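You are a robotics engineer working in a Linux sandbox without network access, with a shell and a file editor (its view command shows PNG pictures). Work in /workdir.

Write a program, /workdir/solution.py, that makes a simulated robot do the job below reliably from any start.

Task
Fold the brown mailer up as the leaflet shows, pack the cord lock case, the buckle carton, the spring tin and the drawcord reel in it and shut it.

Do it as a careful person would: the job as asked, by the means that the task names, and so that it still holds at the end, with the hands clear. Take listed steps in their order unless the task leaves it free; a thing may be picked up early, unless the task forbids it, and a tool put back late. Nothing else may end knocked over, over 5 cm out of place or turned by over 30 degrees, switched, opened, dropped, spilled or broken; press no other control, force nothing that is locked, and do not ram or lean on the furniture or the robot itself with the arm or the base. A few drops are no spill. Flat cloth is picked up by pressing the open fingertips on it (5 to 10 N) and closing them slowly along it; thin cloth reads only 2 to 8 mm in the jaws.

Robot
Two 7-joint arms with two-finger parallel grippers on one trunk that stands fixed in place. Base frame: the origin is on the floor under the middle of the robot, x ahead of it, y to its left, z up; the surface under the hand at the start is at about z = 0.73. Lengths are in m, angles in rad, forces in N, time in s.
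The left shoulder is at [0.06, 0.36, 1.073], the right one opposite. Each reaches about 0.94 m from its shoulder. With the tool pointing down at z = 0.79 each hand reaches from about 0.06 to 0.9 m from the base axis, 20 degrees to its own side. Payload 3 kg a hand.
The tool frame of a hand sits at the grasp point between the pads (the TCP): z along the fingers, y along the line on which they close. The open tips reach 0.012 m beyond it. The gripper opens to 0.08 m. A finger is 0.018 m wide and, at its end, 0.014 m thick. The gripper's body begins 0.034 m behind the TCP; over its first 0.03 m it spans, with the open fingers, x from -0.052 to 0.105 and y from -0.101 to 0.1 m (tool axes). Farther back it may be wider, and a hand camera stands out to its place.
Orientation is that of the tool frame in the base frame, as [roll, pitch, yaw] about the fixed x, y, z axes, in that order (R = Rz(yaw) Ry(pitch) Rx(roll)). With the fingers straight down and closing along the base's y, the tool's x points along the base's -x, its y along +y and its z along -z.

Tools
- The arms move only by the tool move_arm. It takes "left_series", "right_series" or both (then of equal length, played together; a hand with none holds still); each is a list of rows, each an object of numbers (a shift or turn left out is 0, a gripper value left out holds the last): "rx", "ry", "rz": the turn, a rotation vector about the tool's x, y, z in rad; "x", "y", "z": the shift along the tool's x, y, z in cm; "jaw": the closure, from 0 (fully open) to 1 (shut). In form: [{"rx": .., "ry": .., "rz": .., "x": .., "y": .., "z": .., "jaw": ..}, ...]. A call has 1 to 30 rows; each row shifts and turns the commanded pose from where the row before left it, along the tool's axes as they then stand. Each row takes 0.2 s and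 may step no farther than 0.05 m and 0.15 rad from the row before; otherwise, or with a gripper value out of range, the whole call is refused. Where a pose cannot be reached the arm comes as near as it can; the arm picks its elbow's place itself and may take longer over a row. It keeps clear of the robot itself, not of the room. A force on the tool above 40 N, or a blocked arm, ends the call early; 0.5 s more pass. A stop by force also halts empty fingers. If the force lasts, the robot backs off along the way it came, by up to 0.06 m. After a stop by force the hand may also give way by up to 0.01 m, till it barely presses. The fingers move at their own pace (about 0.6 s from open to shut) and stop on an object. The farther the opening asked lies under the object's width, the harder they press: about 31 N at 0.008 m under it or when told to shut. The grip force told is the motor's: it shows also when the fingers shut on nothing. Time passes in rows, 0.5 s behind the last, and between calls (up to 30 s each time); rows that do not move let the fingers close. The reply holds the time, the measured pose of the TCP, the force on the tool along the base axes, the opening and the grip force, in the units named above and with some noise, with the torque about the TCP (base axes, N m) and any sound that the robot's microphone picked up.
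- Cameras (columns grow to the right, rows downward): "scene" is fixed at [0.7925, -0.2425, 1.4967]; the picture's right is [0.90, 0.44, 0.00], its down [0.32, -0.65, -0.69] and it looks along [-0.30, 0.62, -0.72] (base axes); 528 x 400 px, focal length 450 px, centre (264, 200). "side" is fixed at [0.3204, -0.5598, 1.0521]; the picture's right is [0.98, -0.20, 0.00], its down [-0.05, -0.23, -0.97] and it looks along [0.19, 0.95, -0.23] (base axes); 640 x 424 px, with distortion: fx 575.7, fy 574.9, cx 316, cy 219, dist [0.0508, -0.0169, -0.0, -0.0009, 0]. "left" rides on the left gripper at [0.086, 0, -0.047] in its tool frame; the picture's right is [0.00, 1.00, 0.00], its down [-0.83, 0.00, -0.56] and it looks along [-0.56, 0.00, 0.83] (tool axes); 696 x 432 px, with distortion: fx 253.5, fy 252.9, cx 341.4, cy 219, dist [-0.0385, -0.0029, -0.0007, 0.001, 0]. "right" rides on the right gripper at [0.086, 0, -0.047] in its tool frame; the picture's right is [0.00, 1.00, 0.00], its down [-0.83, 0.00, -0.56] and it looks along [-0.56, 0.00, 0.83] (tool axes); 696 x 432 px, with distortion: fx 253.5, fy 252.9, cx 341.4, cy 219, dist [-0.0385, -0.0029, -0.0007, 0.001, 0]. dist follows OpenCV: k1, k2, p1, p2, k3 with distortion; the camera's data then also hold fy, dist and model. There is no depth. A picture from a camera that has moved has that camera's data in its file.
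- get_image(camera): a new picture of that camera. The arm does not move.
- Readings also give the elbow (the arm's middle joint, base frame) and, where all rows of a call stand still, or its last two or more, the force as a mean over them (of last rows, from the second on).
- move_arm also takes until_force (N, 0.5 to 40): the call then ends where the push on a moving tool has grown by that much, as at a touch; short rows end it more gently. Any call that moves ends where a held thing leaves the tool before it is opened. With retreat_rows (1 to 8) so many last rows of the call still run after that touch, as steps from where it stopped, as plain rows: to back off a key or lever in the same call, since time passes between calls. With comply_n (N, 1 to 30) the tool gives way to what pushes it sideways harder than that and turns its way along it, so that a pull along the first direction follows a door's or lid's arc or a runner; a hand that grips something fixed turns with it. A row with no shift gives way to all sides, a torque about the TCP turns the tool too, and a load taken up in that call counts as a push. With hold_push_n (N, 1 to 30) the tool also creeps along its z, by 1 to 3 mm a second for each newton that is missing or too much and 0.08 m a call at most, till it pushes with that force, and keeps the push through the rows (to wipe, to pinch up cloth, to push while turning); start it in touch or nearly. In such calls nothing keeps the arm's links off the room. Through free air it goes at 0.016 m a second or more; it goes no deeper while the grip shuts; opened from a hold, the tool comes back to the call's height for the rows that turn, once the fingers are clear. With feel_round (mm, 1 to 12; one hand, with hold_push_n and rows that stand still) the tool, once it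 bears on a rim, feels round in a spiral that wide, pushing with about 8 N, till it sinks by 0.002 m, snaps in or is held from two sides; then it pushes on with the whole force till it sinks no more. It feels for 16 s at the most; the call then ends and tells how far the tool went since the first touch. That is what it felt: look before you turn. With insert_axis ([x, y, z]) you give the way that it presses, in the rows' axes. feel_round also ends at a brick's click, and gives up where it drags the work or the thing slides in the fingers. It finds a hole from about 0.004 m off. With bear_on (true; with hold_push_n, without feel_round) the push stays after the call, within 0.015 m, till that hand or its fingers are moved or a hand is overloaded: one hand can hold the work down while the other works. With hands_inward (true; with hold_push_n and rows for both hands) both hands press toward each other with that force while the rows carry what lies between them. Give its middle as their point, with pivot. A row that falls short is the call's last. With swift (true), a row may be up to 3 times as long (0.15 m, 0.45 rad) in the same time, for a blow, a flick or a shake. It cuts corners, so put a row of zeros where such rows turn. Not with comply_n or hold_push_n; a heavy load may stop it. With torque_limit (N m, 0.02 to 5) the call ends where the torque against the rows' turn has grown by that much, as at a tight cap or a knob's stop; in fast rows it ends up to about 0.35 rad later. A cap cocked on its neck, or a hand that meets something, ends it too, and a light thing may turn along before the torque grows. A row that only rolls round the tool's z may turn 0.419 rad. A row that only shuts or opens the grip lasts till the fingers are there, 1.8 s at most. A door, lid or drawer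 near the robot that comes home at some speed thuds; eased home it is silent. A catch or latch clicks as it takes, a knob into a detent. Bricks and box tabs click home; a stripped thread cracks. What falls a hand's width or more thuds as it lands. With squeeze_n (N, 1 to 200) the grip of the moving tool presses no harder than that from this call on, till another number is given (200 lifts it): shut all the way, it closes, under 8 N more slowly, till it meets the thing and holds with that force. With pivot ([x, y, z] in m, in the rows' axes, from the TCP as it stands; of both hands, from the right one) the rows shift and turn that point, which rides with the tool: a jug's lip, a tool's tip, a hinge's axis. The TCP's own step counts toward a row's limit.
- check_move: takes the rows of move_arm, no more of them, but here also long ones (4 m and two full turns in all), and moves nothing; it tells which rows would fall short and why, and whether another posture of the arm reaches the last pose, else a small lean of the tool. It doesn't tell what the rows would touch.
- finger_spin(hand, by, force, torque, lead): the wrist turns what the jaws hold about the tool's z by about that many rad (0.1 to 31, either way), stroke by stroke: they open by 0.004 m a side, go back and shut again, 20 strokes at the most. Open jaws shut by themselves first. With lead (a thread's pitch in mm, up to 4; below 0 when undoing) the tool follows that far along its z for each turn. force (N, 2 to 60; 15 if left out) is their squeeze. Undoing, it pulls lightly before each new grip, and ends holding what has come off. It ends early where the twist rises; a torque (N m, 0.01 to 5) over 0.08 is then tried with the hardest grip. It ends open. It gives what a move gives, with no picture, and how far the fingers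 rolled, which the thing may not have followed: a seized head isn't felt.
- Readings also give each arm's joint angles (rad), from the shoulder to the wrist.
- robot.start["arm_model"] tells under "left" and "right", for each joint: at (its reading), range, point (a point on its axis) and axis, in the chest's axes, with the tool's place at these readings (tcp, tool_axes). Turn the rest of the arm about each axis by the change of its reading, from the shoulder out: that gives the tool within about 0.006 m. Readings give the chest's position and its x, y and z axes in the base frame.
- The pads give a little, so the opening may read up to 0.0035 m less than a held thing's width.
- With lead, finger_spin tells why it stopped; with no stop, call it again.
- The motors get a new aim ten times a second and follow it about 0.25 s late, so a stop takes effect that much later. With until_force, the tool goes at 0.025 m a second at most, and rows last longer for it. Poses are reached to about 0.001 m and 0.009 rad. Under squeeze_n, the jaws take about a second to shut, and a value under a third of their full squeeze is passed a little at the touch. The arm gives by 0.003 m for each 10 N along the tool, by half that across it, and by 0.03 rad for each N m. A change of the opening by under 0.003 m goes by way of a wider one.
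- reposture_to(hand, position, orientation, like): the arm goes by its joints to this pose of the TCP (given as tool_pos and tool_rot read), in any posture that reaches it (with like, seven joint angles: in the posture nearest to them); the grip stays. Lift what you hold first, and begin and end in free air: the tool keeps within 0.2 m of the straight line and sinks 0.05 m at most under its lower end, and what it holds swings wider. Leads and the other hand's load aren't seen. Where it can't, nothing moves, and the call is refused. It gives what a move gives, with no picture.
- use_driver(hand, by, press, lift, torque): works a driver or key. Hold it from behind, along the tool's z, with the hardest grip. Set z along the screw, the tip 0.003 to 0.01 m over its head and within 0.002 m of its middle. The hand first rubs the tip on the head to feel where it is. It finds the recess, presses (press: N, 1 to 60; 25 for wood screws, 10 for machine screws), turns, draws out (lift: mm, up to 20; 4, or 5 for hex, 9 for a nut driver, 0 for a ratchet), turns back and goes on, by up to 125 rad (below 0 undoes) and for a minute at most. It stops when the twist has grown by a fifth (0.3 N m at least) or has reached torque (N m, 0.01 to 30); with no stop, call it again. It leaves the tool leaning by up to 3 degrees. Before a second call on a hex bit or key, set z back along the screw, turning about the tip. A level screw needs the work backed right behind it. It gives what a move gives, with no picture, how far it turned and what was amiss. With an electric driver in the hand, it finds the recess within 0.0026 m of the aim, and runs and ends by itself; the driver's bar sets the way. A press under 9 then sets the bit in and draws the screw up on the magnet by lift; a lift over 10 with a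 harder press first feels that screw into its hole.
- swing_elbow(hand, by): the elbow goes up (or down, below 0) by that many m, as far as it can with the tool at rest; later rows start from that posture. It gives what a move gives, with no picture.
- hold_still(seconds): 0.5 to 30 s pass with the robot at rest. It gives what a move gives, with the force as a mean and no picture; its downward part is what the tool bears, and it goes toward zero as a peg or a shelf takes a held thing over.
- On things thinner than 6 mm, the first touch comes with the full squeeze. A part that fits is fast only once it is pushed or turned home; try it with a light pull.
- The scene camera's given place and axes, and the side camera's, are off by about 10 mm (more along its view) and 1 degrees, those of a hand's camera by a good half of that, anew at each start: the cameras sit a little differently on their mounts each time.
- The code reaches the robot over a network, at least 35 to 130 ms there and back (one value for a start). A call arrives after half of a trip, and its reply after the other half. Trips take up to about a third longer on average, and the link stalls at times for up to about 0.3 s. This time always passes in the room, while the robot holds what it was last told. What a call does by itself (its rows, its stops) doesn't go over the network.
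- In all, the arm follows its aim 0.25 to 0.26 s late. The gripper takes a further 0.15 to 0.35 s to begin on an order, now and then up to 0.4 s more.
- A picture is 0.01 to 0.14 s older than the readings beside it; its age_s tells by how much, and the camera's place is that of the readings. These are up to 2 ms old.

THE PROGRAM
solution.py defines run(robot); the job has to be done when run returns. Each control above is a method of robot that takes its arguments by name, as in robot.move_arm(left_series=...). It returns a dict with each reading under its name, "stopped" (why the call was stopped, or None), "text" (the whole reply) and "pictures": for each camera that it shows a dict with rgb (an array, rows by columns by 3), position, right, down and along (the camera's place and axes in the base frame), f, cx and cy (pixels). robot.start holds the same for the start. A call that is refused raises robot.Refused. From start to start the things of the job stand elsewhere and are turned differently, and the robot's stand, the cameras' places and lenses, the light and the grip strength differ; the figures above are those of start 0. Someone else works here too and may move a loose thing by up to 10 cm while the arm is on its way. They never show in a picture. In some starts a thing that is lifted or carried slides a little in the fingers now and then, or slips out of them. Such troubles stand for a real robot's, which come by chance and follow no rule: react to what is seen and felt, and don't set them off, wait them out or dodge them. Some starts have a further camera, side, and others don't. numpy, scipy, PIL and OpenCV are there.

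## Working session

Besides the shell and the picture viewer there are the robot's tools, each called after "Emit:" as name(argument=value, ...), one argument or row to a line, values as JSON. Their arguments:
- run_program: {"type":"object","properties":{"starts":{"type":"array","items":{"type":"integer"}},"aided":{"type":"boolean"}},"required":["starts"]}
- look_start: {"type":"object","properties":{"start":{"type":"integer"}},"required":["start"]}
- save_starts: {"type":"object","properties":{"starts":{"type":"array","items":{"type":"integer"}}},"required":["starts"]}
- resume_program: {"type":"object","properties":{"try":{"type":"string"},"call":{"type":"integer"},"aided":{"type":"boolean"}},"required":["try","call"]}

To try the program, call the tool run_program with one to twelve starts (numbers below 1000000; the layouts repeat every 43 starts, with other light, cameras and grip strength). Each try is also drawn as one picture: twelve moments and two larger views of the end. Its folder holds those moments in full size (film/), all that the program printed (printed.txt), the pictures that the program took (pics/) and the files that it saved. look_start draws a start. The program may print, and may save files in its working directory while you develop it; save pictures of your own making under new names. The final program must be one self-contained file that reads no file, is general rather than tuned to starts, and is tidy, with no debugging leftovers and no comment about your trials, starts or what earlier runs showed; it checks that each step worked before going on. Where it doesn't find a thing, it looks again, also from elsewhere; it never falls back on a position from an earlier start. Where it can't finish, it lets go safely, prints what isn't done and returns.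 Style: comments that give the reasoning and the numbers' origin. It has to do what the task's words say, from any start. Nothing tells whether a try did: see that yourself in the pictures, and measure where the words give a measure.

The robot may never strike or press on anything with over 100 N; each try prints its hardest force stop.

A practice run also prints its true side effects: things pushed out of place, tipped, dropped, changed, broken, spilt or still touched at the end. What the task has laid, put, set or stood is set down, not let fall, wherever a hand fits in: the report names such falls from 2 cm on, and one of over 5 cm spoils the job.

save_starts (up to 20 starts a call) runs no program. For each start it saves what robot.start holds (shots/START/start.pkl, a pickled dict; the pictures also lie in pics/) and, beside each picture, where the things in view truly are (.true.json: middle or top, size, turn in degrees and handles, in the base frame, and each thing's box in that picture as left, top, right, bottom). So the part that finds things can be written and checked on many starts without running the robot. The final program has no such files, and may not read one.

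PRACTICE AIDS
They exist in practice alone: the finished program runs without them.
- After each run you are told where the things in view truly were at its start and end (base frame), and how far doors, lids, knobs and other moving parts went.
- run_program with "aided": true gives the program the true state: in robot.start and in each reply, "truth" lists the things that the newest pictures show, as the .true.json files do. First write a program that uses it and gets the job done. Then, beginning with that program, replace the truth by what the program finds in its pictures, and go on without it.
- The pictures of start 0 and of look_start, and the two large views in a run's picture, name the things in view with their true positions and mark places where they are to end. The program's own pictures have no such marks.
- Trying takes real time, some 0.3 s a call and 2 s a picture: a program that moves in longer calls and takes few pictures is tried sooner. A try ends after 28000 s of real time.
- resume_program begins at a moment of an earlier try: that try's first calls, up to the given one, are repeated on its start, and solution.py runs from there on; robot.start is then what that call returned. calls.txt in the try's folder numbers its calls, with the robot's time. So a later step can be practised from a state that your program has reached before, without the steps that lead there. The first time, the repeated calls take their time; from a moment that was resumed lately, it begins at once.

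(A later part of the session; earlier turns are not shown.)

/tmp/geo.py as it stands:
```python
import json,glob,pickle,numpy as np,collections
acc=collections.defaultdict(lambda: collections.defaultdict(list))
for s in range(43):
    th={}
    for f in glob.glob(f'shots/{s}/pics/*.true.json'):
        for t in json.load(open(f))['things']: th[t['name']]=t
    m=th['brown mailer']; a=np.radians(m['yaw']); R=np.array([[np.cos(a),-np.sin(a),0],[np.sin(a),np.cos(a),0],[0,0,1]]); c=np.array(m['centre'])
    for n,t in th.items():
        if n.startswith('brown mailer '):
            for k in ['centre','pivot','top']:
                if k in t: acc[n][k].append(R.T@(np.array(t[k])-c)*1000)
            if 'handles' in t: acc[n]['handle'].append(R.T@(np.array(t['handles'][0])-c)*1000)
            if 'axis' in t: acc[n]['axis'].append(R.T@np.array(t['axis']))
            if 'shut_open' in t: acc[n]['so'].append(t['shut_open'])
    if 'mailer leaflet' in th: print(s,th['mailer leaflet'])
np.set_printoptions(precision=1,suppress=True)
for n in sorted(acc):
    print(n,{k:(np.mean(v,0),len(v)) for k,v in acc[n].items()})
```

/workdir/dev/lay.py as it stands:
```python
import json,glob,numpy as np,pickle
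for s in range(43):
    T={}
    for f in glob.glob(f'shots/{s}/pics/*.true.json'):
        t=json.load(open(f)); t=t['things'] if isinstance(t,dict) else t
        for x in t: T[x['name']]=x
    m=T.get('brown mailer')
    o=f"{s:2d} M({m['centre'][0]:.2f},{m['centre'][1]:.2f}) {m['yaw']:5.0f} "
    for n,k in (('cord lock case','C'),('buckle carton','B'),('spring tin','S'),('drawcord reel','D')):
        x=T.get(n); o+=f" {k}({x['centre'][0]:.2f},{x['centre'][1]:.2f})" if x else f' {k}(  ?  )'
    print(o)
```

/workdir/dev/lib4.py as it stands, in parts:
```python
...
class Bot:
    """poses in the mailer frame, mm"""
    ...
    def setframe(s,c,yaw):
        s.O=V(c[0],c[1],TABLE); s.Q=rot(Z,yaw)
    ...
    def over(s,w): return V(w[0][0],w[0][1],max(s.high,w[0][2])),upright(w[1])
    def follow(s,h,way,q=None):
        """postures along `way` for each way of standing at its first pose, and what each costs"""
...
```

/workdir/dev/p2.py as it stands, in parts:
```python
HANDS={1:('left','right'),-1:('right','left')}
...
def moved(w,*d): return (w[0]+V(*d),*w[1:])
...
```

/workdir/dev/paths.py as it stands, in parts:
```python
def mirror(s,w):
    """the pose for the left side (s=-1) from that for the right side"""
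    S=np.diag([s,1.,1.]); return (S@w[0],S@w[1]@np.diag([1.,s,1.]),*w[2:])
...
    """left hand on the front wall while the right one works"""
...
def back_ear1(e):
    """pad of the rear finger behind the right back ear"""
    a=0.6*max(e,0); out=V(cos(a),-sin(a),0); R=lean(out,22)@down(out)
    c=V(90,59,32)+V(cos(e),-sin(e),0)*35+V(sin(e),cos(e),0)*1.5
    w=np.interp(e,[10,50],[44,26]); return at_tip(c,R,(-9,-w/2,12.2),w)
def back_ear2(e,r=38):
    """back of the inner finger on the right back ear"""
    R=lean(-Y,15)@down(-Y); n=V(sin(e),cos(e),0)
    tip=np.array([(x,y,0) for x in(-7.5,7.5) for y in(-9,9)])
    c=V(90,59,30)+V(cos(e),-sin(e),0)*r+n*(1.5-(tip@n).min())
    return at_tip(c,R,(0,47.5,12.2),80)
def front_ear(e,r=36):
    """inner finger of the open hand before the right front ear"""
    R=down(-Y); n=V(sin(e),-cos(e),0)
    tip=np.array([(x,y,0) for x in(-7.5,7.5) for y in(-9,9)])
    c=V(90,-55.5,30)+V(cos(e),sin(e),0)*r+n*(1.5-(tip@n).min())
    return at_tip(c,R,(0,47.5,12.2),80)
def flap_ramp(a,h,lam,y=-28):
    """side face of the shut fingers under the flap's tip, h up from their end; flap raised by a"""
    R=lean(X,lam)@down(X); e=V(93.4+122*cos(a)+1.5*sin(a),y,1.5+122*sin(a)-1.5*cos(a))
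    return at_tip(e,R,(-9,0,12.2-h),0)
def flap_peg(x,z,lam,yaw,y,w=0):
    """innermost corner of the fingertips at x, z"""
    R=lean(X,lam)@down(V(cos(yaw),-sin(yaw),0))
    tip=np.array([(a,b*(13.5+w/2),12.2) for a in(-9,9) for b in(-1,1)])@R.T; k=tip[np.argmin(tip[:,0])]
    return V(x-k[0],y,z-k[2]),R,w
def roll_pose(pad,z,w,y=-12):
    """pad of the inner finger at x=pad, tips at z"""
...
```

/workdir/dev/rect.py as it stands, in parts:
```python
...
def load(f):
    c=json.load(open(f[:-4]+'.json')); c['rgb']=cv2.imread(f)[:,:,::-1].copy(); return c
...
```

```bash
cd /workdir/dev; cat paths.py p1.py p2.py mock.py
```

```text
def mirror(s,w):
    """the pose for the left side (s=-1) from that for the right side"""
    S=np.diag([s,1.,1.]); return (S@w[0],S@w[1]@np.diag([1.,s,1.]),*w[2:])
def at_tip(point,R,local,w=None):
    """pose that brings the tool point `local` to `point`"""
    return (np.asarray(point,float)-R@np.asarray(local,float),R,w)
def lean(toward,deg): return rot(np.cross(Z,toward),deg)
def holder(t=90,lift=0,w=None,r=50,x=-63):
    """left hand on the front wall while the right one works"""
    Q=rot(X,90-t); return V(x,-55.5,1.5+lift)+Q@Z*r,Q@lean(-X,25)@down(-X),w
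def back_ear1(e):
    """pad of the rear finger behind the right back ear"""
    a=0.6*max(e,0); out=V(cos(a),-sin(a),0); R=lean(out,22)@down(out)
    c=V(90,59,32)+V(cos(e),-sin(e),0)*35+V(sin(e),cos(e),0)*1.5
    w=np.interp(e,[10,50],[44,26]); return at_tip(c,R,(-9,-w/2,12.2),w)
def back_ear2(e,r=38):
    """back of the inner finger on the right back ear"""
    R=lean(-Y,15)@down(-Y); n=V(sin(e),cos(e),0)
    tip=np.array([(x,y,0) for x in(-7.5,7.5) for y in(-9,9)])
    c=V(90,59,30)+V(cos(e),-sin(e),0)*r+n*(1.5-(tip@n).min())
    return at_tip(c,R,(0,47.5,12.2),80)
def front_ear(e,r=36):
    """inner finger of the open hand before the right front ear"""
    R=down(-Y); n=V(sin(e),-cos(e),0)
    tip=np.array([(x,y,0) for x in(-7.5,7.5) for y in(-9,9)])
    c=V(90,-55.5,30)+V(cos(e),sin(e),0)*r+n*(1.5-(tip@n).min())
    return at_tip(c,R,(0,47.5,12.2),80)
def flap_ramp(a,h,lam,y=-28):
    """side face of the shut fingers under the flap's tip, h up from their end; flap raised by a"""
    R=lean(X,lam)@down(X); e=V(93.4+122*cos(a)+1.5*sin(a),y,1.5+122*sin(a)-1.5*cos(a))
    return at_tip(e,R,(-9,0,12.2-h),0)
def flap_peg(x,z,lam,yaw,y,w=0):
    """innermost corner of the fingertips at x, z"""
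    R=lean(X,lam)@down(V(cos(yaw),-sin(yaw),0))
    tip=np.array([(a,b*(13.5+w/2),12.2) for a in(-9,9) for b in(-1,1)])@R.T; k=tip[np.argmin(tip[:,0])]
    return V(x-k[0],y,z-k[2]),R,w
def roll_pose(pad,z,w,y=-12):
    """pad of the inner finger at x=pad, tips at z"""
    return V(pad+w/2,y,z+12.2),down(-Y),w
TIP=np.array([[sx*13.5,sy*9,0] for sx in(-1,1) for sy in(-1,1)])
@stage
def front(b):
    R=lean(-Y,45)@down(-Y)
    b.approach('right',[(V(0,110,60),R),(V(0,110,25),R)],0)
    b.go('right',[(V(0,110,25),R)],until_force=4,tag='camtest'); b.rise('right')
    RL=rot(Y,-35)@frame(-Z,Y)
    R0=frame(-Z,-X); x0=35
    def wr(psi,rho,lam,e,z0):
        Q=rot(X,lam)@rot(Y,rho)@rot(Z,psi)
        c=TIP@Q.T; lift=z0-c[:,2].min()
        return V(x0,e-c[:,1].max(),lift)+Q@Z*12.2,Q@R0
    ps=-8
    def tip(t,r=48): return wr(0,0,25,-55.5-r*cos(t)-1.5*sin(t),r*sin(t)-7.6)
    wig=[wr(*a) for a in ((ps,5,3,-109.5,0),(ps,11,5,-109,0),(0,11,6,-109,0),(8,11,7,-108.5,0),(8,8,15,-107.5,0),(8,4,24,-105,0),(4,0,25,-102,3))]
    b.approach('right',[wr(ps,0,2,-122,20)]+wig+[tip(60),tip(105)],0)
    b.approach('left',[(V(-25,70,50),RL),(V(-25,70,10),RL)],80)
    for k in range(4):
        b.trueframe()
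        b.go('left',[([-25,70,23],RL)],step=15)
        b.go('left',[([-25,70,10],RL)]*2,step=4,tag='hold')
        b.go('right',[wr(ps,0,2,-122,20),wr(ps,0,2,-121,10),wr(ps,0,2,-120,4)])
        b.go('right',[wr(ps,0,2,-120,0)]*2+[wr(ps,0,2,-109.5,0)],step=2,tag='in')
        b.go('right',wig,step=1.5,turn=0.035,tag='wriggle')
        if b.ang('F')>8: break
        b.go('right',[wr(ps,0,2,-122,20)],step=5)
    b.go('right',[tip(t) for t in range(20,106,5)]+[tip(105)]*2,step=6,tag='105')
    b.wait(3)
    b.go('right',[tip(t) for t in range(105,25,-15)],step=15,tag='free')
    b.shift('right',V(0,-30,0)); b.park('right'); b.rise('left')
def pin(t,r=48,x=-55):
    Q=rot(X,90-t); return V(x,-55.5,1.5)+Q@Z*r,Q@down(-X)
def raised(w,dz): return (w[0]+dz*Z,*w[1:])
@stage
def carry(b):
    b.trueframe(); lo=max(64,int(b.ang('F')))
    O,Q=b.O,b.Q; b.setframe((410,120),-90); goal=[b.W(*w) for w in [raised(pin(72),90),pin(72)]]; b.O,b.Q=O,Q
    b.approach('left',[pin(lo,90),pin(lo),pin(125),pin(72),raised(pin(72),90)]+[b.M(*w) for w in goal],40)
    b.go('left',[pin(lo)],step=10)
    b.jaw('left',0,tag='pinch')
    b.go('left',[pin(t) for t in range(lo,126,7)]+[pin(125)]*2,tag='125')
    b.wait(3)
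    b.go('left',[pin(t) for t in range(121,71,-7)])
    b.shift('left',V(0,0,90),step=15,tag='up')
    p,R=b.cpose('left'); b.setframe((410,120),-90)
    b.go('left',[(p,R)],step=20,turn=0.1,tag='over')
    b.go('left',[pin(72)],step=12,tag='down')
@stage
def tilt(b):
    """the lid is held on the table and the base swung up about the back crease"""
    def up(a,phi=None):
        t=a+(np.interp(a,[0,25],[72,55]) if phi is None else phi); p,R=pin(t)
        return p+V(0,111*(1-cos(a))+0.6*min(1,a/10),111*sin(a)),R
    R=lean(X,10)@down(X)
    b.approach('right',[(V(62,165,40),R),(V(62,165,10),R)],80)
    b.go('right',[(V(62,165,20),R)]); b.go('right',[(V(62,165,10.5),R)]*2,step=4,tag='press')
    for top in (20,50,80):
        b.go('left',[up(a) for a in range(top-25 if top>20 else 5,top+1,5)],step=12,tag=f'tilt {top}')
    b.show('right'); b.pic('side')
    b.go('left',[up(a) for a in range(75,39,-5)],step=12,tag='40')
    b.shift('right',V(0,0,20),V(130,0,50),V(0,-40,100))
    b.go('left',[up(a) for a in range(35,-1,-5)],step=12,tag='flat')
    b.jaw('left',30,tag='open'); b.go('left',[pin(72,100)]); b.pic('side'); b.show('left')
@stage
def back(b):
    b.trueframe(); RH=down(X); b.high=260
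    def push(t,d,lam):
        return at_tip(V(np.interp(t,[50,110],[50,0]),55.5+d*cos(t),d*sin(t)),lean(Y,lam)@down(-Y),(9,0,12.2),0)
    b.rise('left')
    b.approach('right',[(V(180,0,30),RH),(V(180,0,8),RH)],80)
    way=[push(*a) for a in((30,200,20),(40,192,20),(50,185,25),(60,180,30),(70,178,35),(80,175,35),(90,175,35),(100,172,35),(110,160,35),(118,120,35),(124,90,35),(130,80,35))]
    b.approach('left',[raised(way[0],60)]+way,0)
    b.go('right',[(V(180,0,9),RH)]*2,step=5,tag='hold')
    b.go('left',way[:7],step=20,tag='90')
    b.go('left',way[7:],step=15,tag='130')
    b.go('left',[push(t,80,35) for t in (133,136)],step=6,tag='136')
    b.pic('side')
    b.wait(12)
    b.go('left',way[:3:-1],step=25,tag='free')
    b.high=300
    b.shift('left',V(0,40,30)); b.park('left'); b.rise('right')
    b.pic('side')
HANDS={1:('left','right'),-1:('right','left')}
def hold_front(b,s):
    h=HANDS[s][0]; m=lambda *a,**k:mirror(s,holder(*a,**k))
    b.approach(h,[m(80,r=100),m(80),m(90),m(78,28)],50)
    b.go(h,[m(80)],step=15); b.go(h,[m(90)],turn=0.06); b.jaw(h,0,tag='pinch'); b.go(h,[m(90,-4.5)]*2,step=2,tag='press')
def let_go(b,s):
    h=HANDS[s][0]; m=lambda *a,**k:mirror(s,holder(*a,**k))
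    b.go(h,[m(90)],step=3); b.jaw(h,50); b.go(h,[m(90,r=110)],tag='let go')
def moved(w,*d): return (w[0]+V(*d),*w[1:])
def ears(b,s):
    h=HANDS[s][1]; m=lambda way:[mirror(s,w) for w in way]
    one=m([moved(back_ear1(-12),45,0,30),moved(back_ear1(-12),30,0,0),back_ear1(-12)]+[back_ear1(e) for e in range(0,81,10)])
    back=m([back_ear1(e) for e in range(70,19,-10)]+[moved(back_ear1(20),40,-10,10),moved(back_ear1(20),60,-20,60)])
    two=m([moved(back_ear2(28),35,-10,50),moved(back_ear2(28),30,0,0)]+[back_ear2(e) for e in range(28,149,10)])
    ret=m([back_ear2(e) for e in range(138,57,-20)]+[moved(back_ear2(58),25,0,0)])
    fr=m([moved(front_ear(-15),25,60,0),moved(front_ear(-15),25,0,0),front_ear(-15)]+[front_ear(e) for e in range(0,141,10)])
    out=m([front_ear(e) for e in range(120,59,-20)]+[moved(front_ear(60),30,0,60)])
    b.approach(h,one+back+two+ret+fr+out,44)
    b.go(h,one[:3]); b.go(h,one[3:],step=8,tag='be1'); b.go(h,back,tag='be1 free')
    b.go(h,two[:2]); b.go(h,two[2:],step=8,tag='be2'); b.pic('side'); b.go(h,ret,tag='be2 free')
    b.go(h,fr[:3]); b.go(h,fr[3:],step=8,tag='fe'); b.go(h,out,tag='fe free'); b.pic('side'); b.show(h)
def side(b,s):
    g,h=HANDS[s]; m=lambda way:[mirror(s,w) for w in way]
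    first=flap_ramp(9,12,20)
    ins=m([moved(first,25,0,40),moved(first,22,0,0),first])
    up=m([flap_ramp(a,np.interp(a,[9,20,60],[12,18,22]),np.interp(a,[9,20,40],[20,25,35])) for a in range(12,61,4)])
    turn=m([flap_peg(*a) for a in((135,91,35,30,-25),(128,93,35,60,-20),(120,94,32,90,-12),(107,95,26,90,-12),(95,96,18,90,-12))])
    over=m([roll_pose(*a) for a in((90,98,50),(72,88,50),(60,76,50),(50,63,55))])
    inn=m([roll_pose(*a) for a in((48,50,55),(47,44,50),(47,35,50))])
    shut=m([roll_pose(*a) for a in((52,33,45),(57,28,40),(62,24,35),(67,22,30),(72,22,24),(78,22,18))])
    b.approach(h,ins+up+turn+over+inn+shut,0)
    b.go(g,m([holder(78,28)]),step=8,turn=0.06,tag='lift')
    b.go(h,ins[1:],step=15,tag='under')
    b.go(g,m([holder(90),holder(90,-4.5)]),step=5,turn=0.04,tag='lower')
    b.go(h,up,step=8,tag='up'); b.go(h,turn,step=8,tag='turn')
    b.go(h,over,step=6,tag='over'); b.pic('side')
    b.go(h,inn,step=4,tag='in'); b.pic(h)
    b.go(h,shut,step=3,tag='shut')
    b.go(h,m([roll_pose(90,22,0)])*2,step=3,tag='squeeze'); b.show(g)
    b.jaw(h,40,tag='open'); b.shift(h,V(0,0,60),tag='off'); b.pic('side')
@stage
def ears_right(b):
    b.high=300; b.trueframe(); hold_front(b,1); b.trueframe(); ears(b,1); b.park('right'); let_go(b,1); b.park('left')
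@stage
def ears_left(b):
    b.high=300; b.trueframe(); hold_front(b,-1); b.trueframe(); ears(b,-1)
@stage
def side_left(b):
    b.high=300; b.trueframe(); side(b,-1); b.park('left'); let_go(b,-1); b.park('right')
@stage
def side_right(b):
    b.high=300; b.trueframe(); hold_front(b,1); b.trueframe(); side(b,1); b.park('right'); let_go(b,1); b.park('left')
"""kinematics-only stand-in for the robot: mock.py start [x y yaw]"""
import sys,pickle,json,glob,time,numpy as np
from scipy.spatial.transform import Rotation as Rot
g={}; exec(open('/workdir/solution.py').read(),g)
class Mock:
    class Refused(Exception): pass
    def __init__(s,n,pose=None):
        s.st=pickle.load(open(f'/workdir/shots/{n}/start.pkl','rb')); T={}
        for f in glob.glob(f'/workdir/shots/{n}/pics/*.true.json'):
            t=json.load(open(f)); t=t['things'] if isinstance(t,dict) else t
            for x in t: T[x['name']]=x
        if pose: T['brown mailer'].update(centre=[pose[0],pose[1],.731],yaw=pose[2])
        T['brown mailer front wall']=dict(name='brown mailer front wall',now=60)
        s.T=T; s.arm={h:g['Arm'](s.st['arm_model'][h],s.st['chest position'],s.st['chest axes']) for h in('left','right')}
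        s.q={h:np.array([s.st[h+'_joint angles']]) for h in s.arm}; s.w={h:.08 for h in s.arm}; s.t=0; s.cmd={h:[x[0] for x in s.arm[h].fk(s.q[h])[:2]] for h in s.arm}
        s.start=dict(s.st,**s.reply()); s.ming=(1e9,0); s.n=0; s.log=[]
    def reply(s):
        r=dict(stopped=None,text='',clock=s.t,truth=list(s.T.values()))
        for h,a in s.arm.items():
            p,R,_,_=a.fk(s.q[h]); r.update({h+'_tool_pos':p[0]/1000,h+'_tool_rot':Rot.from_matrix(R[0]).as_euler('xyz'),h+'_ft_force':[0,0,0],h+'_ft_torque':[0,0,0],h+'_width':s.w[h],h+'_finger_force':0,h+'_joint angles':s.q[h][0]})
        return r
    def check(s):
        d=g['gap'](s.arm['left'].balls(s.q['left']),s.arm['right'].balls(s.q['right']))[0]; s.ming=min(s.ming,(d,s.n)); s.log.append((s.n,d,s.q['left'][0],s.q['right'][0],dict(s.w)))
    def move_arm(s,left_series=None,right_series=None,**kw):
        s.n+=1; S={h:x for h,x in(('left',left_series),('right',right_series)) if x}
        for i in range(max(map(len,S.values()))):
            for h,x in S.items():
                row=x[i]; p,R=s.cmd[h]; d=np.array([row.get(c,0) for c in'xyz'])*10; rv=[row.get('r'+c,0) for c in'xyz']
                assert np.linalg.norm(d)<=50 and np.linalg.norm(rv)<=.15
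                s.cmd[h]=p+R@d,R@Rot.from_rotvec(rv).as_matrix(); s.q[h],_=s.arm[h].solve(s.q[h],*s.cmd[h],10)
                if 'jaw' in row: s.w[h]=.08*(1-row['jaw'])
            s.t+=.2; s.check()
        s.t+=.6; return s.reply()
    def reposture_to(s,hand,position,orientation,like):
        s.n+=1; s.cmd[hand]=np.array(position)*1000,Rot.from_euler('xyz',orientation).as_matrix(); q0=s.q[hand]; q1,_=s.arm[hand].solve(np.array([like]),*s.cmd[hand],10)
        for u in np.linspace(0,1,12): s.q[hand]=q0+(q1-q0)*u; s.check()
        s.t+=3; return s.reply()
    def hold_still(s,seconds): s.n+=1; s.t+=seconds; return s.reply()
    def get_image(s,camera): s.n+=1; return dict(s.reply(),pictures={camera:s.st['pictures'].get(camera)})
if __name__=='__main__':
    m=Mock(int(sys.argv[1]),[float(x) for x in sys.argv[2:]]); t=time.time(); g['run'](m); print('least gap',m.ming,'cpu',time.time()-t)
```

View /workdir/start0/pics/000_scene.png

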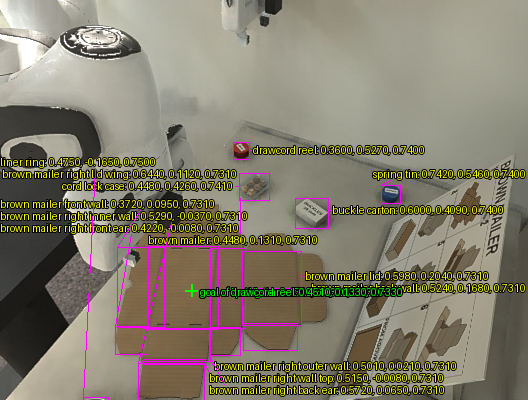

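```bash
cd /workdir; python3 dev/lay.py | head -60; cat shots/0/pics/000_scene.true.json | python3 -c "
import json,sys
t=json.load(sys.stdin)
t=t['things'] if isinstance(t,dict) else t
for x in t: print(json.dumps(x)[:330])
" | head -40; cat dev/geo.py
```

```text
 0 M(0.45,0.13)   -64  C(0.45,0.43) B(0.60,0.41) S(0.74,0.55) D(0.36,0.53)
 1 M(0.41,0.12)   -76  C(0.71,0.52) B(0.65,0.33) S(0.52,0.34) D(0.43,0.52)
 2 M(0.51,0.03)  -126  C(0.66,0.27) B(0.69,0.41) S(0.70,0.49) D(0.48,0.32)
 3 M(0.57,0.22)   127  C(0.57,0.44) B(0.43,0.49) S(0.71,0.41) D(0.67,0.57)
 4 M(0.50,0.12)  -157  C(0.67,0.33) B(0.43,0.28) S(0.73,0.41) D(0.59,0.37)
 5 M(0.42,0.11)   -68  C(0.62,0.38) B(0.57,0.49) S(0.39,0.37) D(0.53,0.36)
 6 M(0.45,0.23)  -178  C(0.60,0.42) B(0.49,0.55) S(0.41,0.43) D(0.32,0.47)
 7 M(0.45,0.14)  -129  C(0.52,0.56) B(0.38,0.38) S(0.37,0.57) D(0.48,0.47)
 8 M(0.42,0.18)  -114  C(0.70,0.32) B(0.60,0.39) S(0.56,0.49) D(0.64,0.51)
 9 M(0.50,0.14)   -46  C(0.69,0.45) B(0.58,0.53) S(0.53,0.44) D(0.45,0.44)
10 M(0.39,0.12)   -79  C(0.58,0.46) B(0.49,0.36) S(0.63,0.31) D(0.43,0.46)
11 M(0.59,0.10)   160  C(0.59,0.34) B(0.47,0.39) S(0.76,0.38) D(0.44,0.28)
12 M(0.37,0.16)   -92  C(0.71,0.54) B(0.38,0.54) S(0.48,0.48) D(0.62,0.36)
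13 M(0.48,0.07)   -59  C(0.65,0.37) B(0.77,0.37) S(0.51,0.35) D(0.46,0.42)
14 M(0.45,0.04)  -105  C(0.59,0.37) B(0.60,0.24) S(0.69,0.25) D(0.46,0.47)
15 M(0.56,0.17)    37  C(0.47,0.50) B(0.61,0.51) S(0.60,0.43) D(0.83,0.43)
16 M(0.46,0.11)   151  C(0.51,0.41) B(0.69,0.28) S(0.52,0.32) D(0.60,0.36)
17 M(0.53,0.08)   -78  C(0.43,0.37) B(0.79,0.43) S(0.58,0.37) D(0.64,0.31)
18 M(0.33,0.07)   -91  C(0.64,0.24) B(0.49,0.30) S(0.60,0.52) D(0.39,0.36)
19 M(0.56,0.14)  -144  C(0.47,0.30) B(0.48,0.43) S(0.51,0.57) D(0.78,0.52)
20 M(0.46,0.17)  -118  C(0.43,0.44) B(0.59,0.53) S(0.34,0.36) D(0.51,0.45)
21 M(0.50,0.20)  -149  C(0.69,0.49) B(0.59,0.51) S(0.56,0.43) D(0.38,0.47)
22 M(0.48,0.08)  -106  C(0.63,0.32) B(0.76,0.28) S(0.46,0.35) D(0.64,0.40)
23 M(0.49,0.13)   -97  C(0.79,0.45) B(0.54,0.47) S(0.62,0.31) D(0.69,0.42)
24 M(0.43,0.02)  -117  C(0.61,0.20) B(0.64,0.39) S(0.52,0.33) D(0.55,0.40)
25 M(0.58,0.19)  -145  C(0.60,0.43) B(0.49,0.44) S(0.67,0.53) D(0.42,0.45)
26 M(0.43,0.15)   -72  C(0.45,0.43) B(0.72,0.43) S(0.61,0.42) D(0.69,0.35)
27 M(0.46,0.13)  -147  C(0.58,0.41) B(0.70,0.43) S(0.44,0.53) D(0.46,0.34)
28 M(0.50,0.13)   -98  C(0.81,0.36) B(0.70,0.34) S(0.66,0.42) D(0.61,0.29)
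29 M(0.57,0.08)  -153  C(0.70,0.36) B(0.58,0.42) S(0.50,0.29) D(0.41,0.26)
30 M(0.46,0.08)   -53  C(0.48,0.47) B(0.68,0.45) S(0.46,0.33) D(0.59,0.46)
31 M(0.48,0.17)  -109  C(0.57,0.46) B(0.44,0.40) S(0.84,0.49) D(0.68,0.46)
32 M(0.49,0.03)   -87  C(0.50,0.36) B(0.63,0.46) S(0.72,0.37) D(0.64,0.33)
33 M(0.57,0.13)   -99  C(0.45,0.46) B(0.74,0.52) S(0.60,0.58) D(0.56,0.42)
34 M(0.55,0.15)   -81  C(0.71,0.41) B(0.83,0.50) S(0.46,0.41) D(0.63,0.50)
35 M(0.53,0.05)  -159  C(0.50,0.23) B(0.57,0.25) S(0.68,0.38) D(0.66,0.48)
36 M(0.59,0.10)  -178  C(0.74,0.36) B(0.55,0.34) S(0.67,0.28) D(0.65,0.43)
37 M(0.55,0.13)   -69  C(0.60,0.53) B(0.70,0.50) S(0.60,0.40) D(0.47,0.51)
38 M(0.54,0.15)   162  C(0.53,0.42) B(0.52,0.51) S(0.64,0.42) D(0.63,0.30)
39 M(0.43,0.14)   -32  C(0.36,0.39) B(0.52,0.58) S(0.61,0.48) D(0.49,0.46)
40 M(0.44,0.08)   142  C(0.63,0.28) B(0.45,0.33) S(0.66,0.40) D(0.73,0.39)
41 M(0.46,0.12)   144  C(0.53,0.40) B(0.67,0.38) S(0.63,0.51) D(0.37,0.34)
42 M(0.49,0.06)  -160  C(0.63,0.28) B(0.33,0.33) S(0.34,0.25) D(0.58,0.50)
{"name": "brown mailer", "centre": [0.448, 0.131, 0.731], "size": [0.186, 0.111, 0.003], "yaw": -64.0, "tilt": 0, "foot_top_z": [0.73, 0.733], "box": [148, 246, 218, 329]}
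{"name": "cord lock case", "centre": [0.448, 0.426, 0.741], "size": [0.064, 0.044, 0.022], "yaw": 75.0, "tilt": 0, "foot_top_z": [0.73, 0.752], "box": [239, 173, 269, 200]}
{"name": "brown mailer inside", "top": [0.451, 0.133, 0.733], "size": [0.142, 0.084], "yaw": -64.0}
{"name": "buckle carton", "centre": [0.6, 0.409, 0.74], "size": [0.062, 0.04, 0.021], "yaw": -19.0, "tilt": 0, "foot_top_z": [0.73, 0.751], "box": [295, 198, 328, 228]}
{"name": "spring tin", "centre": [0.742, 0.546, 0.74], "size": [0.041, 0.041, 0.02], "yaw": 11.0, "tilt": 0, "foot_top_z": [0.73, 0.75], "box": [381, 185, 400, 203]}
{"name": "drawcord reel", "centre": [0.36, 0.527, 0.74], "size": [0.042, 0.042, 0.021], "yaw": 147.0, "tilt": 0, "foot_top_z": [0.73, 0.751], "box": [233, 142, 249, 159]}
{"name": "brown mailer right outer wall", "centre": [0.501, 0.021, 0.731], "moves": "turns", "axis": [-0.9, -0.44, 0.0], "pivot": [0.488, 0.047, 0.731], "now": -0.0, "shut_open": [90.0, 0.0], "box": [141, 328, 210, 361]}
{"name": "brown mailer right wall top", "centre": [0.515, -0.008, 0.731], "moves": "turns", "axis": [-0.9, -0.44, 0.0], "pivot": [0.513, -0.005, 0.731], "now": 0.0, "shut_open": [90.0, 0.0], "box": [143, 359, 205, 364]}
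{"name": "brown mailer right front ear", "centre": [0.422, -0.008, 0.731], "handles": [[0.434, -0.023, 0.731]], "moves": "turns", "axis": [-0.9, -0.44, 0.0], "pivot": [0.41, 0.013, 0.731], "now": -0.0, "shut_open": [90.0, 0.0], "box": [115, 326, 147, 354]}
{"name": "brown mailer right back ear", "centre": [0.572, 0.065, 0.731], "handles": [[0.577, 0.046, 0.731]], "moves": "turns", "axis": [-0.9, -0.44, 0.0], "pivot": [0.563, 0.088, 0.731], "now": 0.0, "shut_open": [90.0, 0.0], "box": [209, 327, 240, 355]}
{"name": "brown mailer right inner wall", "centre": [0.529, -0.037, 0.731], "handles": [[0.538, -0.055, 0.731]], "moves": "turns", "axis": [-0.9, -0.44, 0.0], "pivot": [0.516, -0.011, 0.731], "now": 0.0, "shut_open": [90.0, 0.0], "box": [138, 363, 204, 400]}
{"name": "brown mailer front wall", "centre": [0.372, 0.095, 0.731], "moves": "turns", "axis": [-0.44, 0.9, 0.0], "pivot": [0.398, 0.107, 0.731], "now": 0.0, "shut_open": [90.0, 0.0], "box": [117, 247, 164, 327]}
{"name": "brown mailer back wall", "centre": [0.524, 0.168, 0.731], "moves": "turns", "axis": [0.44, -0.9, 0.0], "pivot": [0.497, 0.156, 0.731], "now": -0.0, "shut_open": [90.0, 0.0], "box": [210, 248, 245, 328]}
{"name": "brown mailer right lid wing", "centre": [0.644, 0.112, 0.731], "handles": [[0.663, 0.099, 0.731]], "moves": "turns", "axis": [-0.9, -0.44, 0.0], "pivot": [0.632, 0.13, 0.731], "now": 0.0, "shut_open": [90.0, 0.0], "box": [243, 323, 297, 350]}
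{"name": "brown mailer lid", "centre": [0.598, 0.204, 0.731], "moves": "turns", "axis": [0.44, -0.9, 0.0], "pivot": [0.55, 0.181, 0.731], "now": -0.0, "shut_open": [90.0, 0.0], "box": [242, 251, 301, 325]}
{"name": "liner ring", "centre": [0.475, -0.165, 0.75], "size": [0.1, 0.1, 0.04], "yaw": -90.0, "tilt": 0, "foot_top_z": [0.73, 0.77], "box": [83, 397, 108, 400]}
"""offline: hand surface points, card panels, clearances, pictures"""
import numpy as np,cv2
from scipy.spatial.transform import Rotation as Rot
def rot(a,d): return Rot.from_rotvec(np.array(a,float)*np.radians(d)).as_matrix()
def prism(secs,n=3.0):
    """secs: (z, x0,x1,y0,y1)"""
    P=[]; S=np.array(secs,float); zs=np.linspace(S[0,0],S[-1,0],int(abs(S[0,0]-S[-1,0])/n)+2)
    for k,z in enumerate(zs):
        x0,x1,y0,y1=[np.interp(-z,-S[:,0],S[:,i]) for i in(1,2,3,4)]
        xs=np.linspace(x0,x1,int(abs(x1-x0)/n)+2); ys=np.linspace(y0,y1,int(abs(y1-y0)/n)+2)
        if k in(0,len(zs)-1): P+=[(x,y,z) for x in xs for y in ys]
        else: P+=[(x,y,z) for x in xs for y in(y0,y1)]+[(x,y,z) for y in ys for x in(x0,x1)]
    return np.array(P)
FING=prism([(12.2,-9,9,0,13.5),(-6,-9.5,9.5,0,15),(-21,-10.5,10.5,8,26),(-34,-10.5,10.5,14,26)],1.5)
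BODY=prism([(-34,-18,18,-96,96),(-44,-21,21,-102,102),(-63,-25,25,-102,102),(-90,-31,31,-100,100),(-110,-31,31,-98,98)])
BOX=prism([(-41,-52,-28,-17,17),(-80,-52,-28,-17,17)])
CAM=prism([(13,-13,13,-13,13),(-13,-13,13,-13,13)])@rot([0,1,0],-34).T+[93.3,0,-57.8]
CAM=np.vstack([CAM,np.linspace([30,0,-90],[85,0,-66],15)])
WR=np.array([(48*np.cos(a),48*np.sin(a),z) for a in np.linspace(0,6.28,50) for z in np.arange(-260,-110,5)])
WR=np.vstack([WR,prism([(-112,-30,30,-92,-40),(-150,-30,30,-70,-40)])])
def hand(p,R,w):
    parts=dict(fp=FING+[0,w/2,0],fm=(FING+[0,w/2,0])*[1,-1,1],body=BODY,box=BOX,cam=CAM,wrist=WR)
    return {k:v@R.T+p for k,v in parts.items()}
def panels(A):
    """A: dict of hinge angles -> name: (polygon in the flat frame, R, t)"""
    out={}; I=(np.eye(3),np.zeros(3))
    def add(n,poly,parent,pt,ax):
        R0,t0=out[parent][1:] if parent else I; r=rot(ax,A.get(n,0)); c=np.array([*pt,1.5])
        out[n]=(np.array(poly,float),R0@r,t0+R0@(c-r@c))
    rect=lambda a,b,c,d:[(a,c),(b,c),(b,d),(a,d)]
    out['base']=(np.array(rect(-93.4,93.4,-55.5,55.5)),*I)
    add('F',rect(-90,90,-113,-55.5),'base',(0,-55.5),(-1,0,0)); add('B',rect(-90,90,55.5,113.5),'base',(0,55.5),(1,0,0))
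    add('L',rect(-82,82,113.5,221.1),'B',(0,113.5),(1,0,0)); add('T',[(-78,221.1),(78,221.1),(78,255),(72,267),(60,272),(-60,272),(-72,267),(-78,255)],'L',(0,221.1),(1,0,0))
    for s,k in((1,'r'),(-1,'l')):
        m=lambda P:[(s*x,y) for x,y in P]; ax=(0,-s,0)
        add(k+'O',m(rect(93.4,151.3,-55.5,55.5)),'base',(s*93.4,0),ax); add(k+'P',m(rect(151.3,158.1,-53,53)),k+'O',(s*151.3,0),ax)
        add(k+'I',m([(158.1,-52),(213,-49),(215.5,-38),(215.5,38),(213,49),(158.1,52)]),k+'P',(s*158.1,0),ax)
        for e,par,u in(('fe','F',-1),('be','B',1)): add(k+e,m([(90,u*57.5),(140,u*57.5),(140,u*95),(117,u*111),(90,u*111)]),par,(s*90,0),ax)
        add(k+'W',m([(82,116),(105,128),(120,146),(131,165),(131,196),(110,209),(82,215)]),'L',(s*82,0),ax)
    return out
def pdist(P,panel):
    poly,R,t=panel; L=(P-t)@R; q=L[:,:2]; a=poly; b=np.roll(poly,-1,0); d=b-a
    u=np.clip(((q[:,None]-a)*d).sum(2)/(d*d).sum(1),0,1); e=np.linalg.norm(q[:,None]-a-u[...,None]*d,axis=2).min(1)
    cr=d[:,0]*(q[:,None,1]-a[:,1])-d[:,1]*(q[:,None,0]-a[:,0]); ins=(cr>=0).all(1)|(cr<=0).all(1)
    h=np.abs(L[:,2]-1.5)-1.5
    return np.where(ins,np.where(h<0,-e,h),np.hypot(e,np.maximum(h,0)))
def near(H,A,lim=8,skip=()):
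    o=[]
    for n,pl in panels(A).items():
        c=np.c_[pl[0],np.full(len(pl[0]),1.5)]@pl[1].T+pl[2]; lo,hi=c.min(0)-lim-2,c.max(0)+lim+2
        for k,P in H.items():
            P=P[((P>lo)&(P<hi)).all(1)]
            if len(P):
                d=pdist(P,pl).min()
                if d<lim and (k,n) not in skip: o.append(f'{k}-{n}:{d:.0f}')
    for k,P in H.items():
        if P[:,2].min()<lim: o.append(f'{k}-table:{P[:,2].min():.0f}')
    return ' '.join(o)
def hh(H,G):
    from scipy.spatial import cKDTree
    best=(1e9,)
    for k,P in H.items():
        T=cKDTree(P[::2])
        for j,Q in G.items(): best=min(best,(T.query(Q[::3])[0].min(),k,j))
    return f'hands {best[0]:.0f} {best[1]}/{best[2]}'
def draw(Hs,A,views=((0,-1,0),(1,0,0),(0,0,1)),sc=0.9,size=(420,330)):
    ims=[]
    for v in views:
        v=np.array(v,float); v/=np.linalg.norm(v); up=np.array([0,0,1.]) if abs(v[2])<.9 else np.array([0,1.,0])
        r=np.cross(up,v); r/=np.linalg.norm(r); u=np.cross(v,r); im=np.full((size[1],size[0],3),255,np.uint8)
        pr=lambda P:np.c_[size[0]/2+(P-[30,30,130])@r*sc,size[1]/2-(P-[30,30,130])@u*sc].astype(int)
        for H,col in zip(Hs,((200,120,60),(60,160,60))):
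            for P in H.values():
                q=pr(P); q=q[(q>=0).all(1)&(q[:,0]<size[0])&(q[:,1]<size[1])]; im[q[:,1],q[:,0]]=col
        for poly,R,t in panels(A).values(): cv2.polylines(im,[pr(np.c_[poly,np.full(len(poly),1.5)]@R.T+t)],True,(0,40,200),1,cv2.LINE_AA)
        ims.append(im)
    return np.hstack(ims)
```

```bash
cd /workdir/dev; cat > costmap.py <<'EOF'
import sys,pickle,numpy as np
g={}; exec(open('lib4.py').read()+open('paths.py').read()+open('p1.py').read()+open('p2.py').read(),g); globals().update(g)
class R0:
    Refused=Exception; start=pickle.load(open('/workdir/shots/0/start.pkl','rb'))
b=Bot(R0); b.high=230
print(np.round(b.arm['left'].lo,2).tolist(),np.round(b.arm['left'].hi,2).tolist())
def ways(s):
    m=lambda way:[mirror(s,w) for w in way]; g,h=HANDS[s]
    o={}
    o['hold']=(g,m([holder(80,r=100),holder(80),holder(90),holder(78,28)]))
    o['be1']=(h,m([moved(back_ear1(-12),45,0,30),back_ear1(-12)]+[back_ear1(e) for e in range(0,81,20)]))
    o['be2']=(h,m([moved(back_ear2(28),35,-10,50)]+[back_ear2(e) for e in range(28,149,30)]))
    o['fe']=(h,m([moved(front_ear(-15),25,0,0)]+[front_ear(e) for e in range(0,141,35)]))
    first=flap_ramp(9,12,20)
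    o['side']=(h,m([moved(first,25,0,40),first]+[flap_ramp(a,20,np.interp(a,[9,20,40],[20,25,35])) for a in (20,40,60)]+[flap_peg(*a) for a in((135,91,35,30,-25),(120,94,32,90,-12),(95,96,18,90,-12))]+[roll_pose(*a) for a in((90,98,50),(50,63,55),(47,35,50),(78,22,18))]))
    return o
for x,y,yaw in [(375,175,-90),(410,120,-90),(440,120,-90),(440,175,-90),(480,175,-90),(480,120,-90),(520,175,-90),(520,50,-90),(560,175,-90),(600,175,-90),(440,175,-110),(440,175,-70),(480,175,-110),(480,175,-70)]:
    b.setframe((x,y),yaw); o=f'{x} {y} {yaw}: '
    for s in(1,-1):
        for k,(h,w) in ways(s).items():
            Q,c=b.follow(h,[b.over(w[0])]+w); o+=f'{k}{h[0]}={c.min() if len(c) else 999:5.1f} '
        o+='| '
    print(o)
EOF
time python3 costmap.py
```

```text
[-2.86, -1.73, -2.86, 0.1, -2.86, -0.58, -3.65] [2.86, 1.73, 2.86, 3.04, 2.86, 3.12, 2.08]
375 175 -90: holdl=179.3 be1r=  0.8 be2r=  0.2 fer=  0.2 sider=  6.3 | holdr=  0.5 be1l=  0.9 be2l=  5.3 fel=999.0 sidel= 25.0 | 
410 120 -90: holdl= 10.6 be1r=  1.0 be2r=  0.3 fer=  0.1 sider=  4.7 | holdr=  1.4 be1l=  0.2 be2l=  2.1 fel= 15.0 sidel=  7.7 | 
440 120 -90: holdl= 10.5 be1r=  0.4 be2r=  0.2 fer=  0.1 sider=  1.7 | holdr=  0.9 be1l=  0.2 be2l=  0.3 fel=  8.7 sidel=  2.5 | 
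440 175 -90: holdl= 10.9 be1r=  0.3 be2r=  0.2 fer=  0.1 sider=  1.5 | holdr=  0.5 be1l=  0.2 be2l=  0.2 fel= 11.6 sidel= 13.6 | 
480 175 -90: holdl=  5.4 be1r=  0.3 be2r=  0.2 fer=  0.1 sider=  1.7 | holdr=  0.5 be1l=  0.2 be2l=  0.2 fel=  2.8 sidel= 11.8 | 
480 120 -90: holdl=  6.8 be1r=  0.3 be2r=  0.2 fer=  0.1 sider=  1.7 | holdr=  0.8 be1l=  0.2 be2l=  0.2 fel=  2.4 sidel=  0.2 | 
520 175 -90: holdl=  3.7 be1r=  0.2 be2r=  0.2 fer=  0.2 sider=  1.2 | holdr=  0.5 be1l=  0.3 be2l=  0.1 fel=  0.1 sidel= 11.8 | 
520 50 -90: holdl=  1.9 be1r=  0.3 be2r=  0.3 fer=  0.1 sider=  1.3 | holdr=  1.2 be1l=  0.3 be2l=  0.3 fel=  0.1 sidel=  0.2 | 
560 175 -90: holdl=  2.5 be1r=  0.2 be2r=  0.1 fer=  0.3 sider=  0.8 | holdr=  0.5 be1l=  0.3 be2l=  0.1 fel=  0.1 sidel= 11.8 | 
600 175 -90: holdl=  1.3 be1r=  0.2 be2r=  0.1 fer=  0.3 sider=  0.5 | holdr=  0.4 be1l=  0.2 be2l=  0.1 fel=  0.3 sidel= 11.9 | 
440 175 -110: holdl=  2.7 be1r=  0.7 be2r=  0.4 fer=  0.2 sider= 19.3 | holdr=  2.5 be1l=  0.2 be2l=  0.4 fel=  0.2 sidel=  5.6 | 
440 175 -70: holdl= 10.7 be1r=  0.2 be2r=  0.2 fer=  0.2 sider=  0.4 | holdr=  0.8 be1l=  5.9 be2l= 12.7 fel=999.0 sidel=154.5 | 
480 175 -110: holdl=  0.3 be1r=  0.5 be2r=  0.1 fer=  0.0 sider=  8.8 | holdr=  0.8 be1l=  0.2 be2l=  0.3 fel=  0.1 sidel=  5.7 | 
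480 175 -70: holdl=  6.6 be1r=  0.2 be2r=  0.1 fer=  0.1 sider=  0.3 | holdr=  0.5 be1l=  1.9 be2l=  2.4 fel= 12.1 sidel= 11.3 | 
real	0m12.381s
user	0m11.719s
sys	0m0.246s
```

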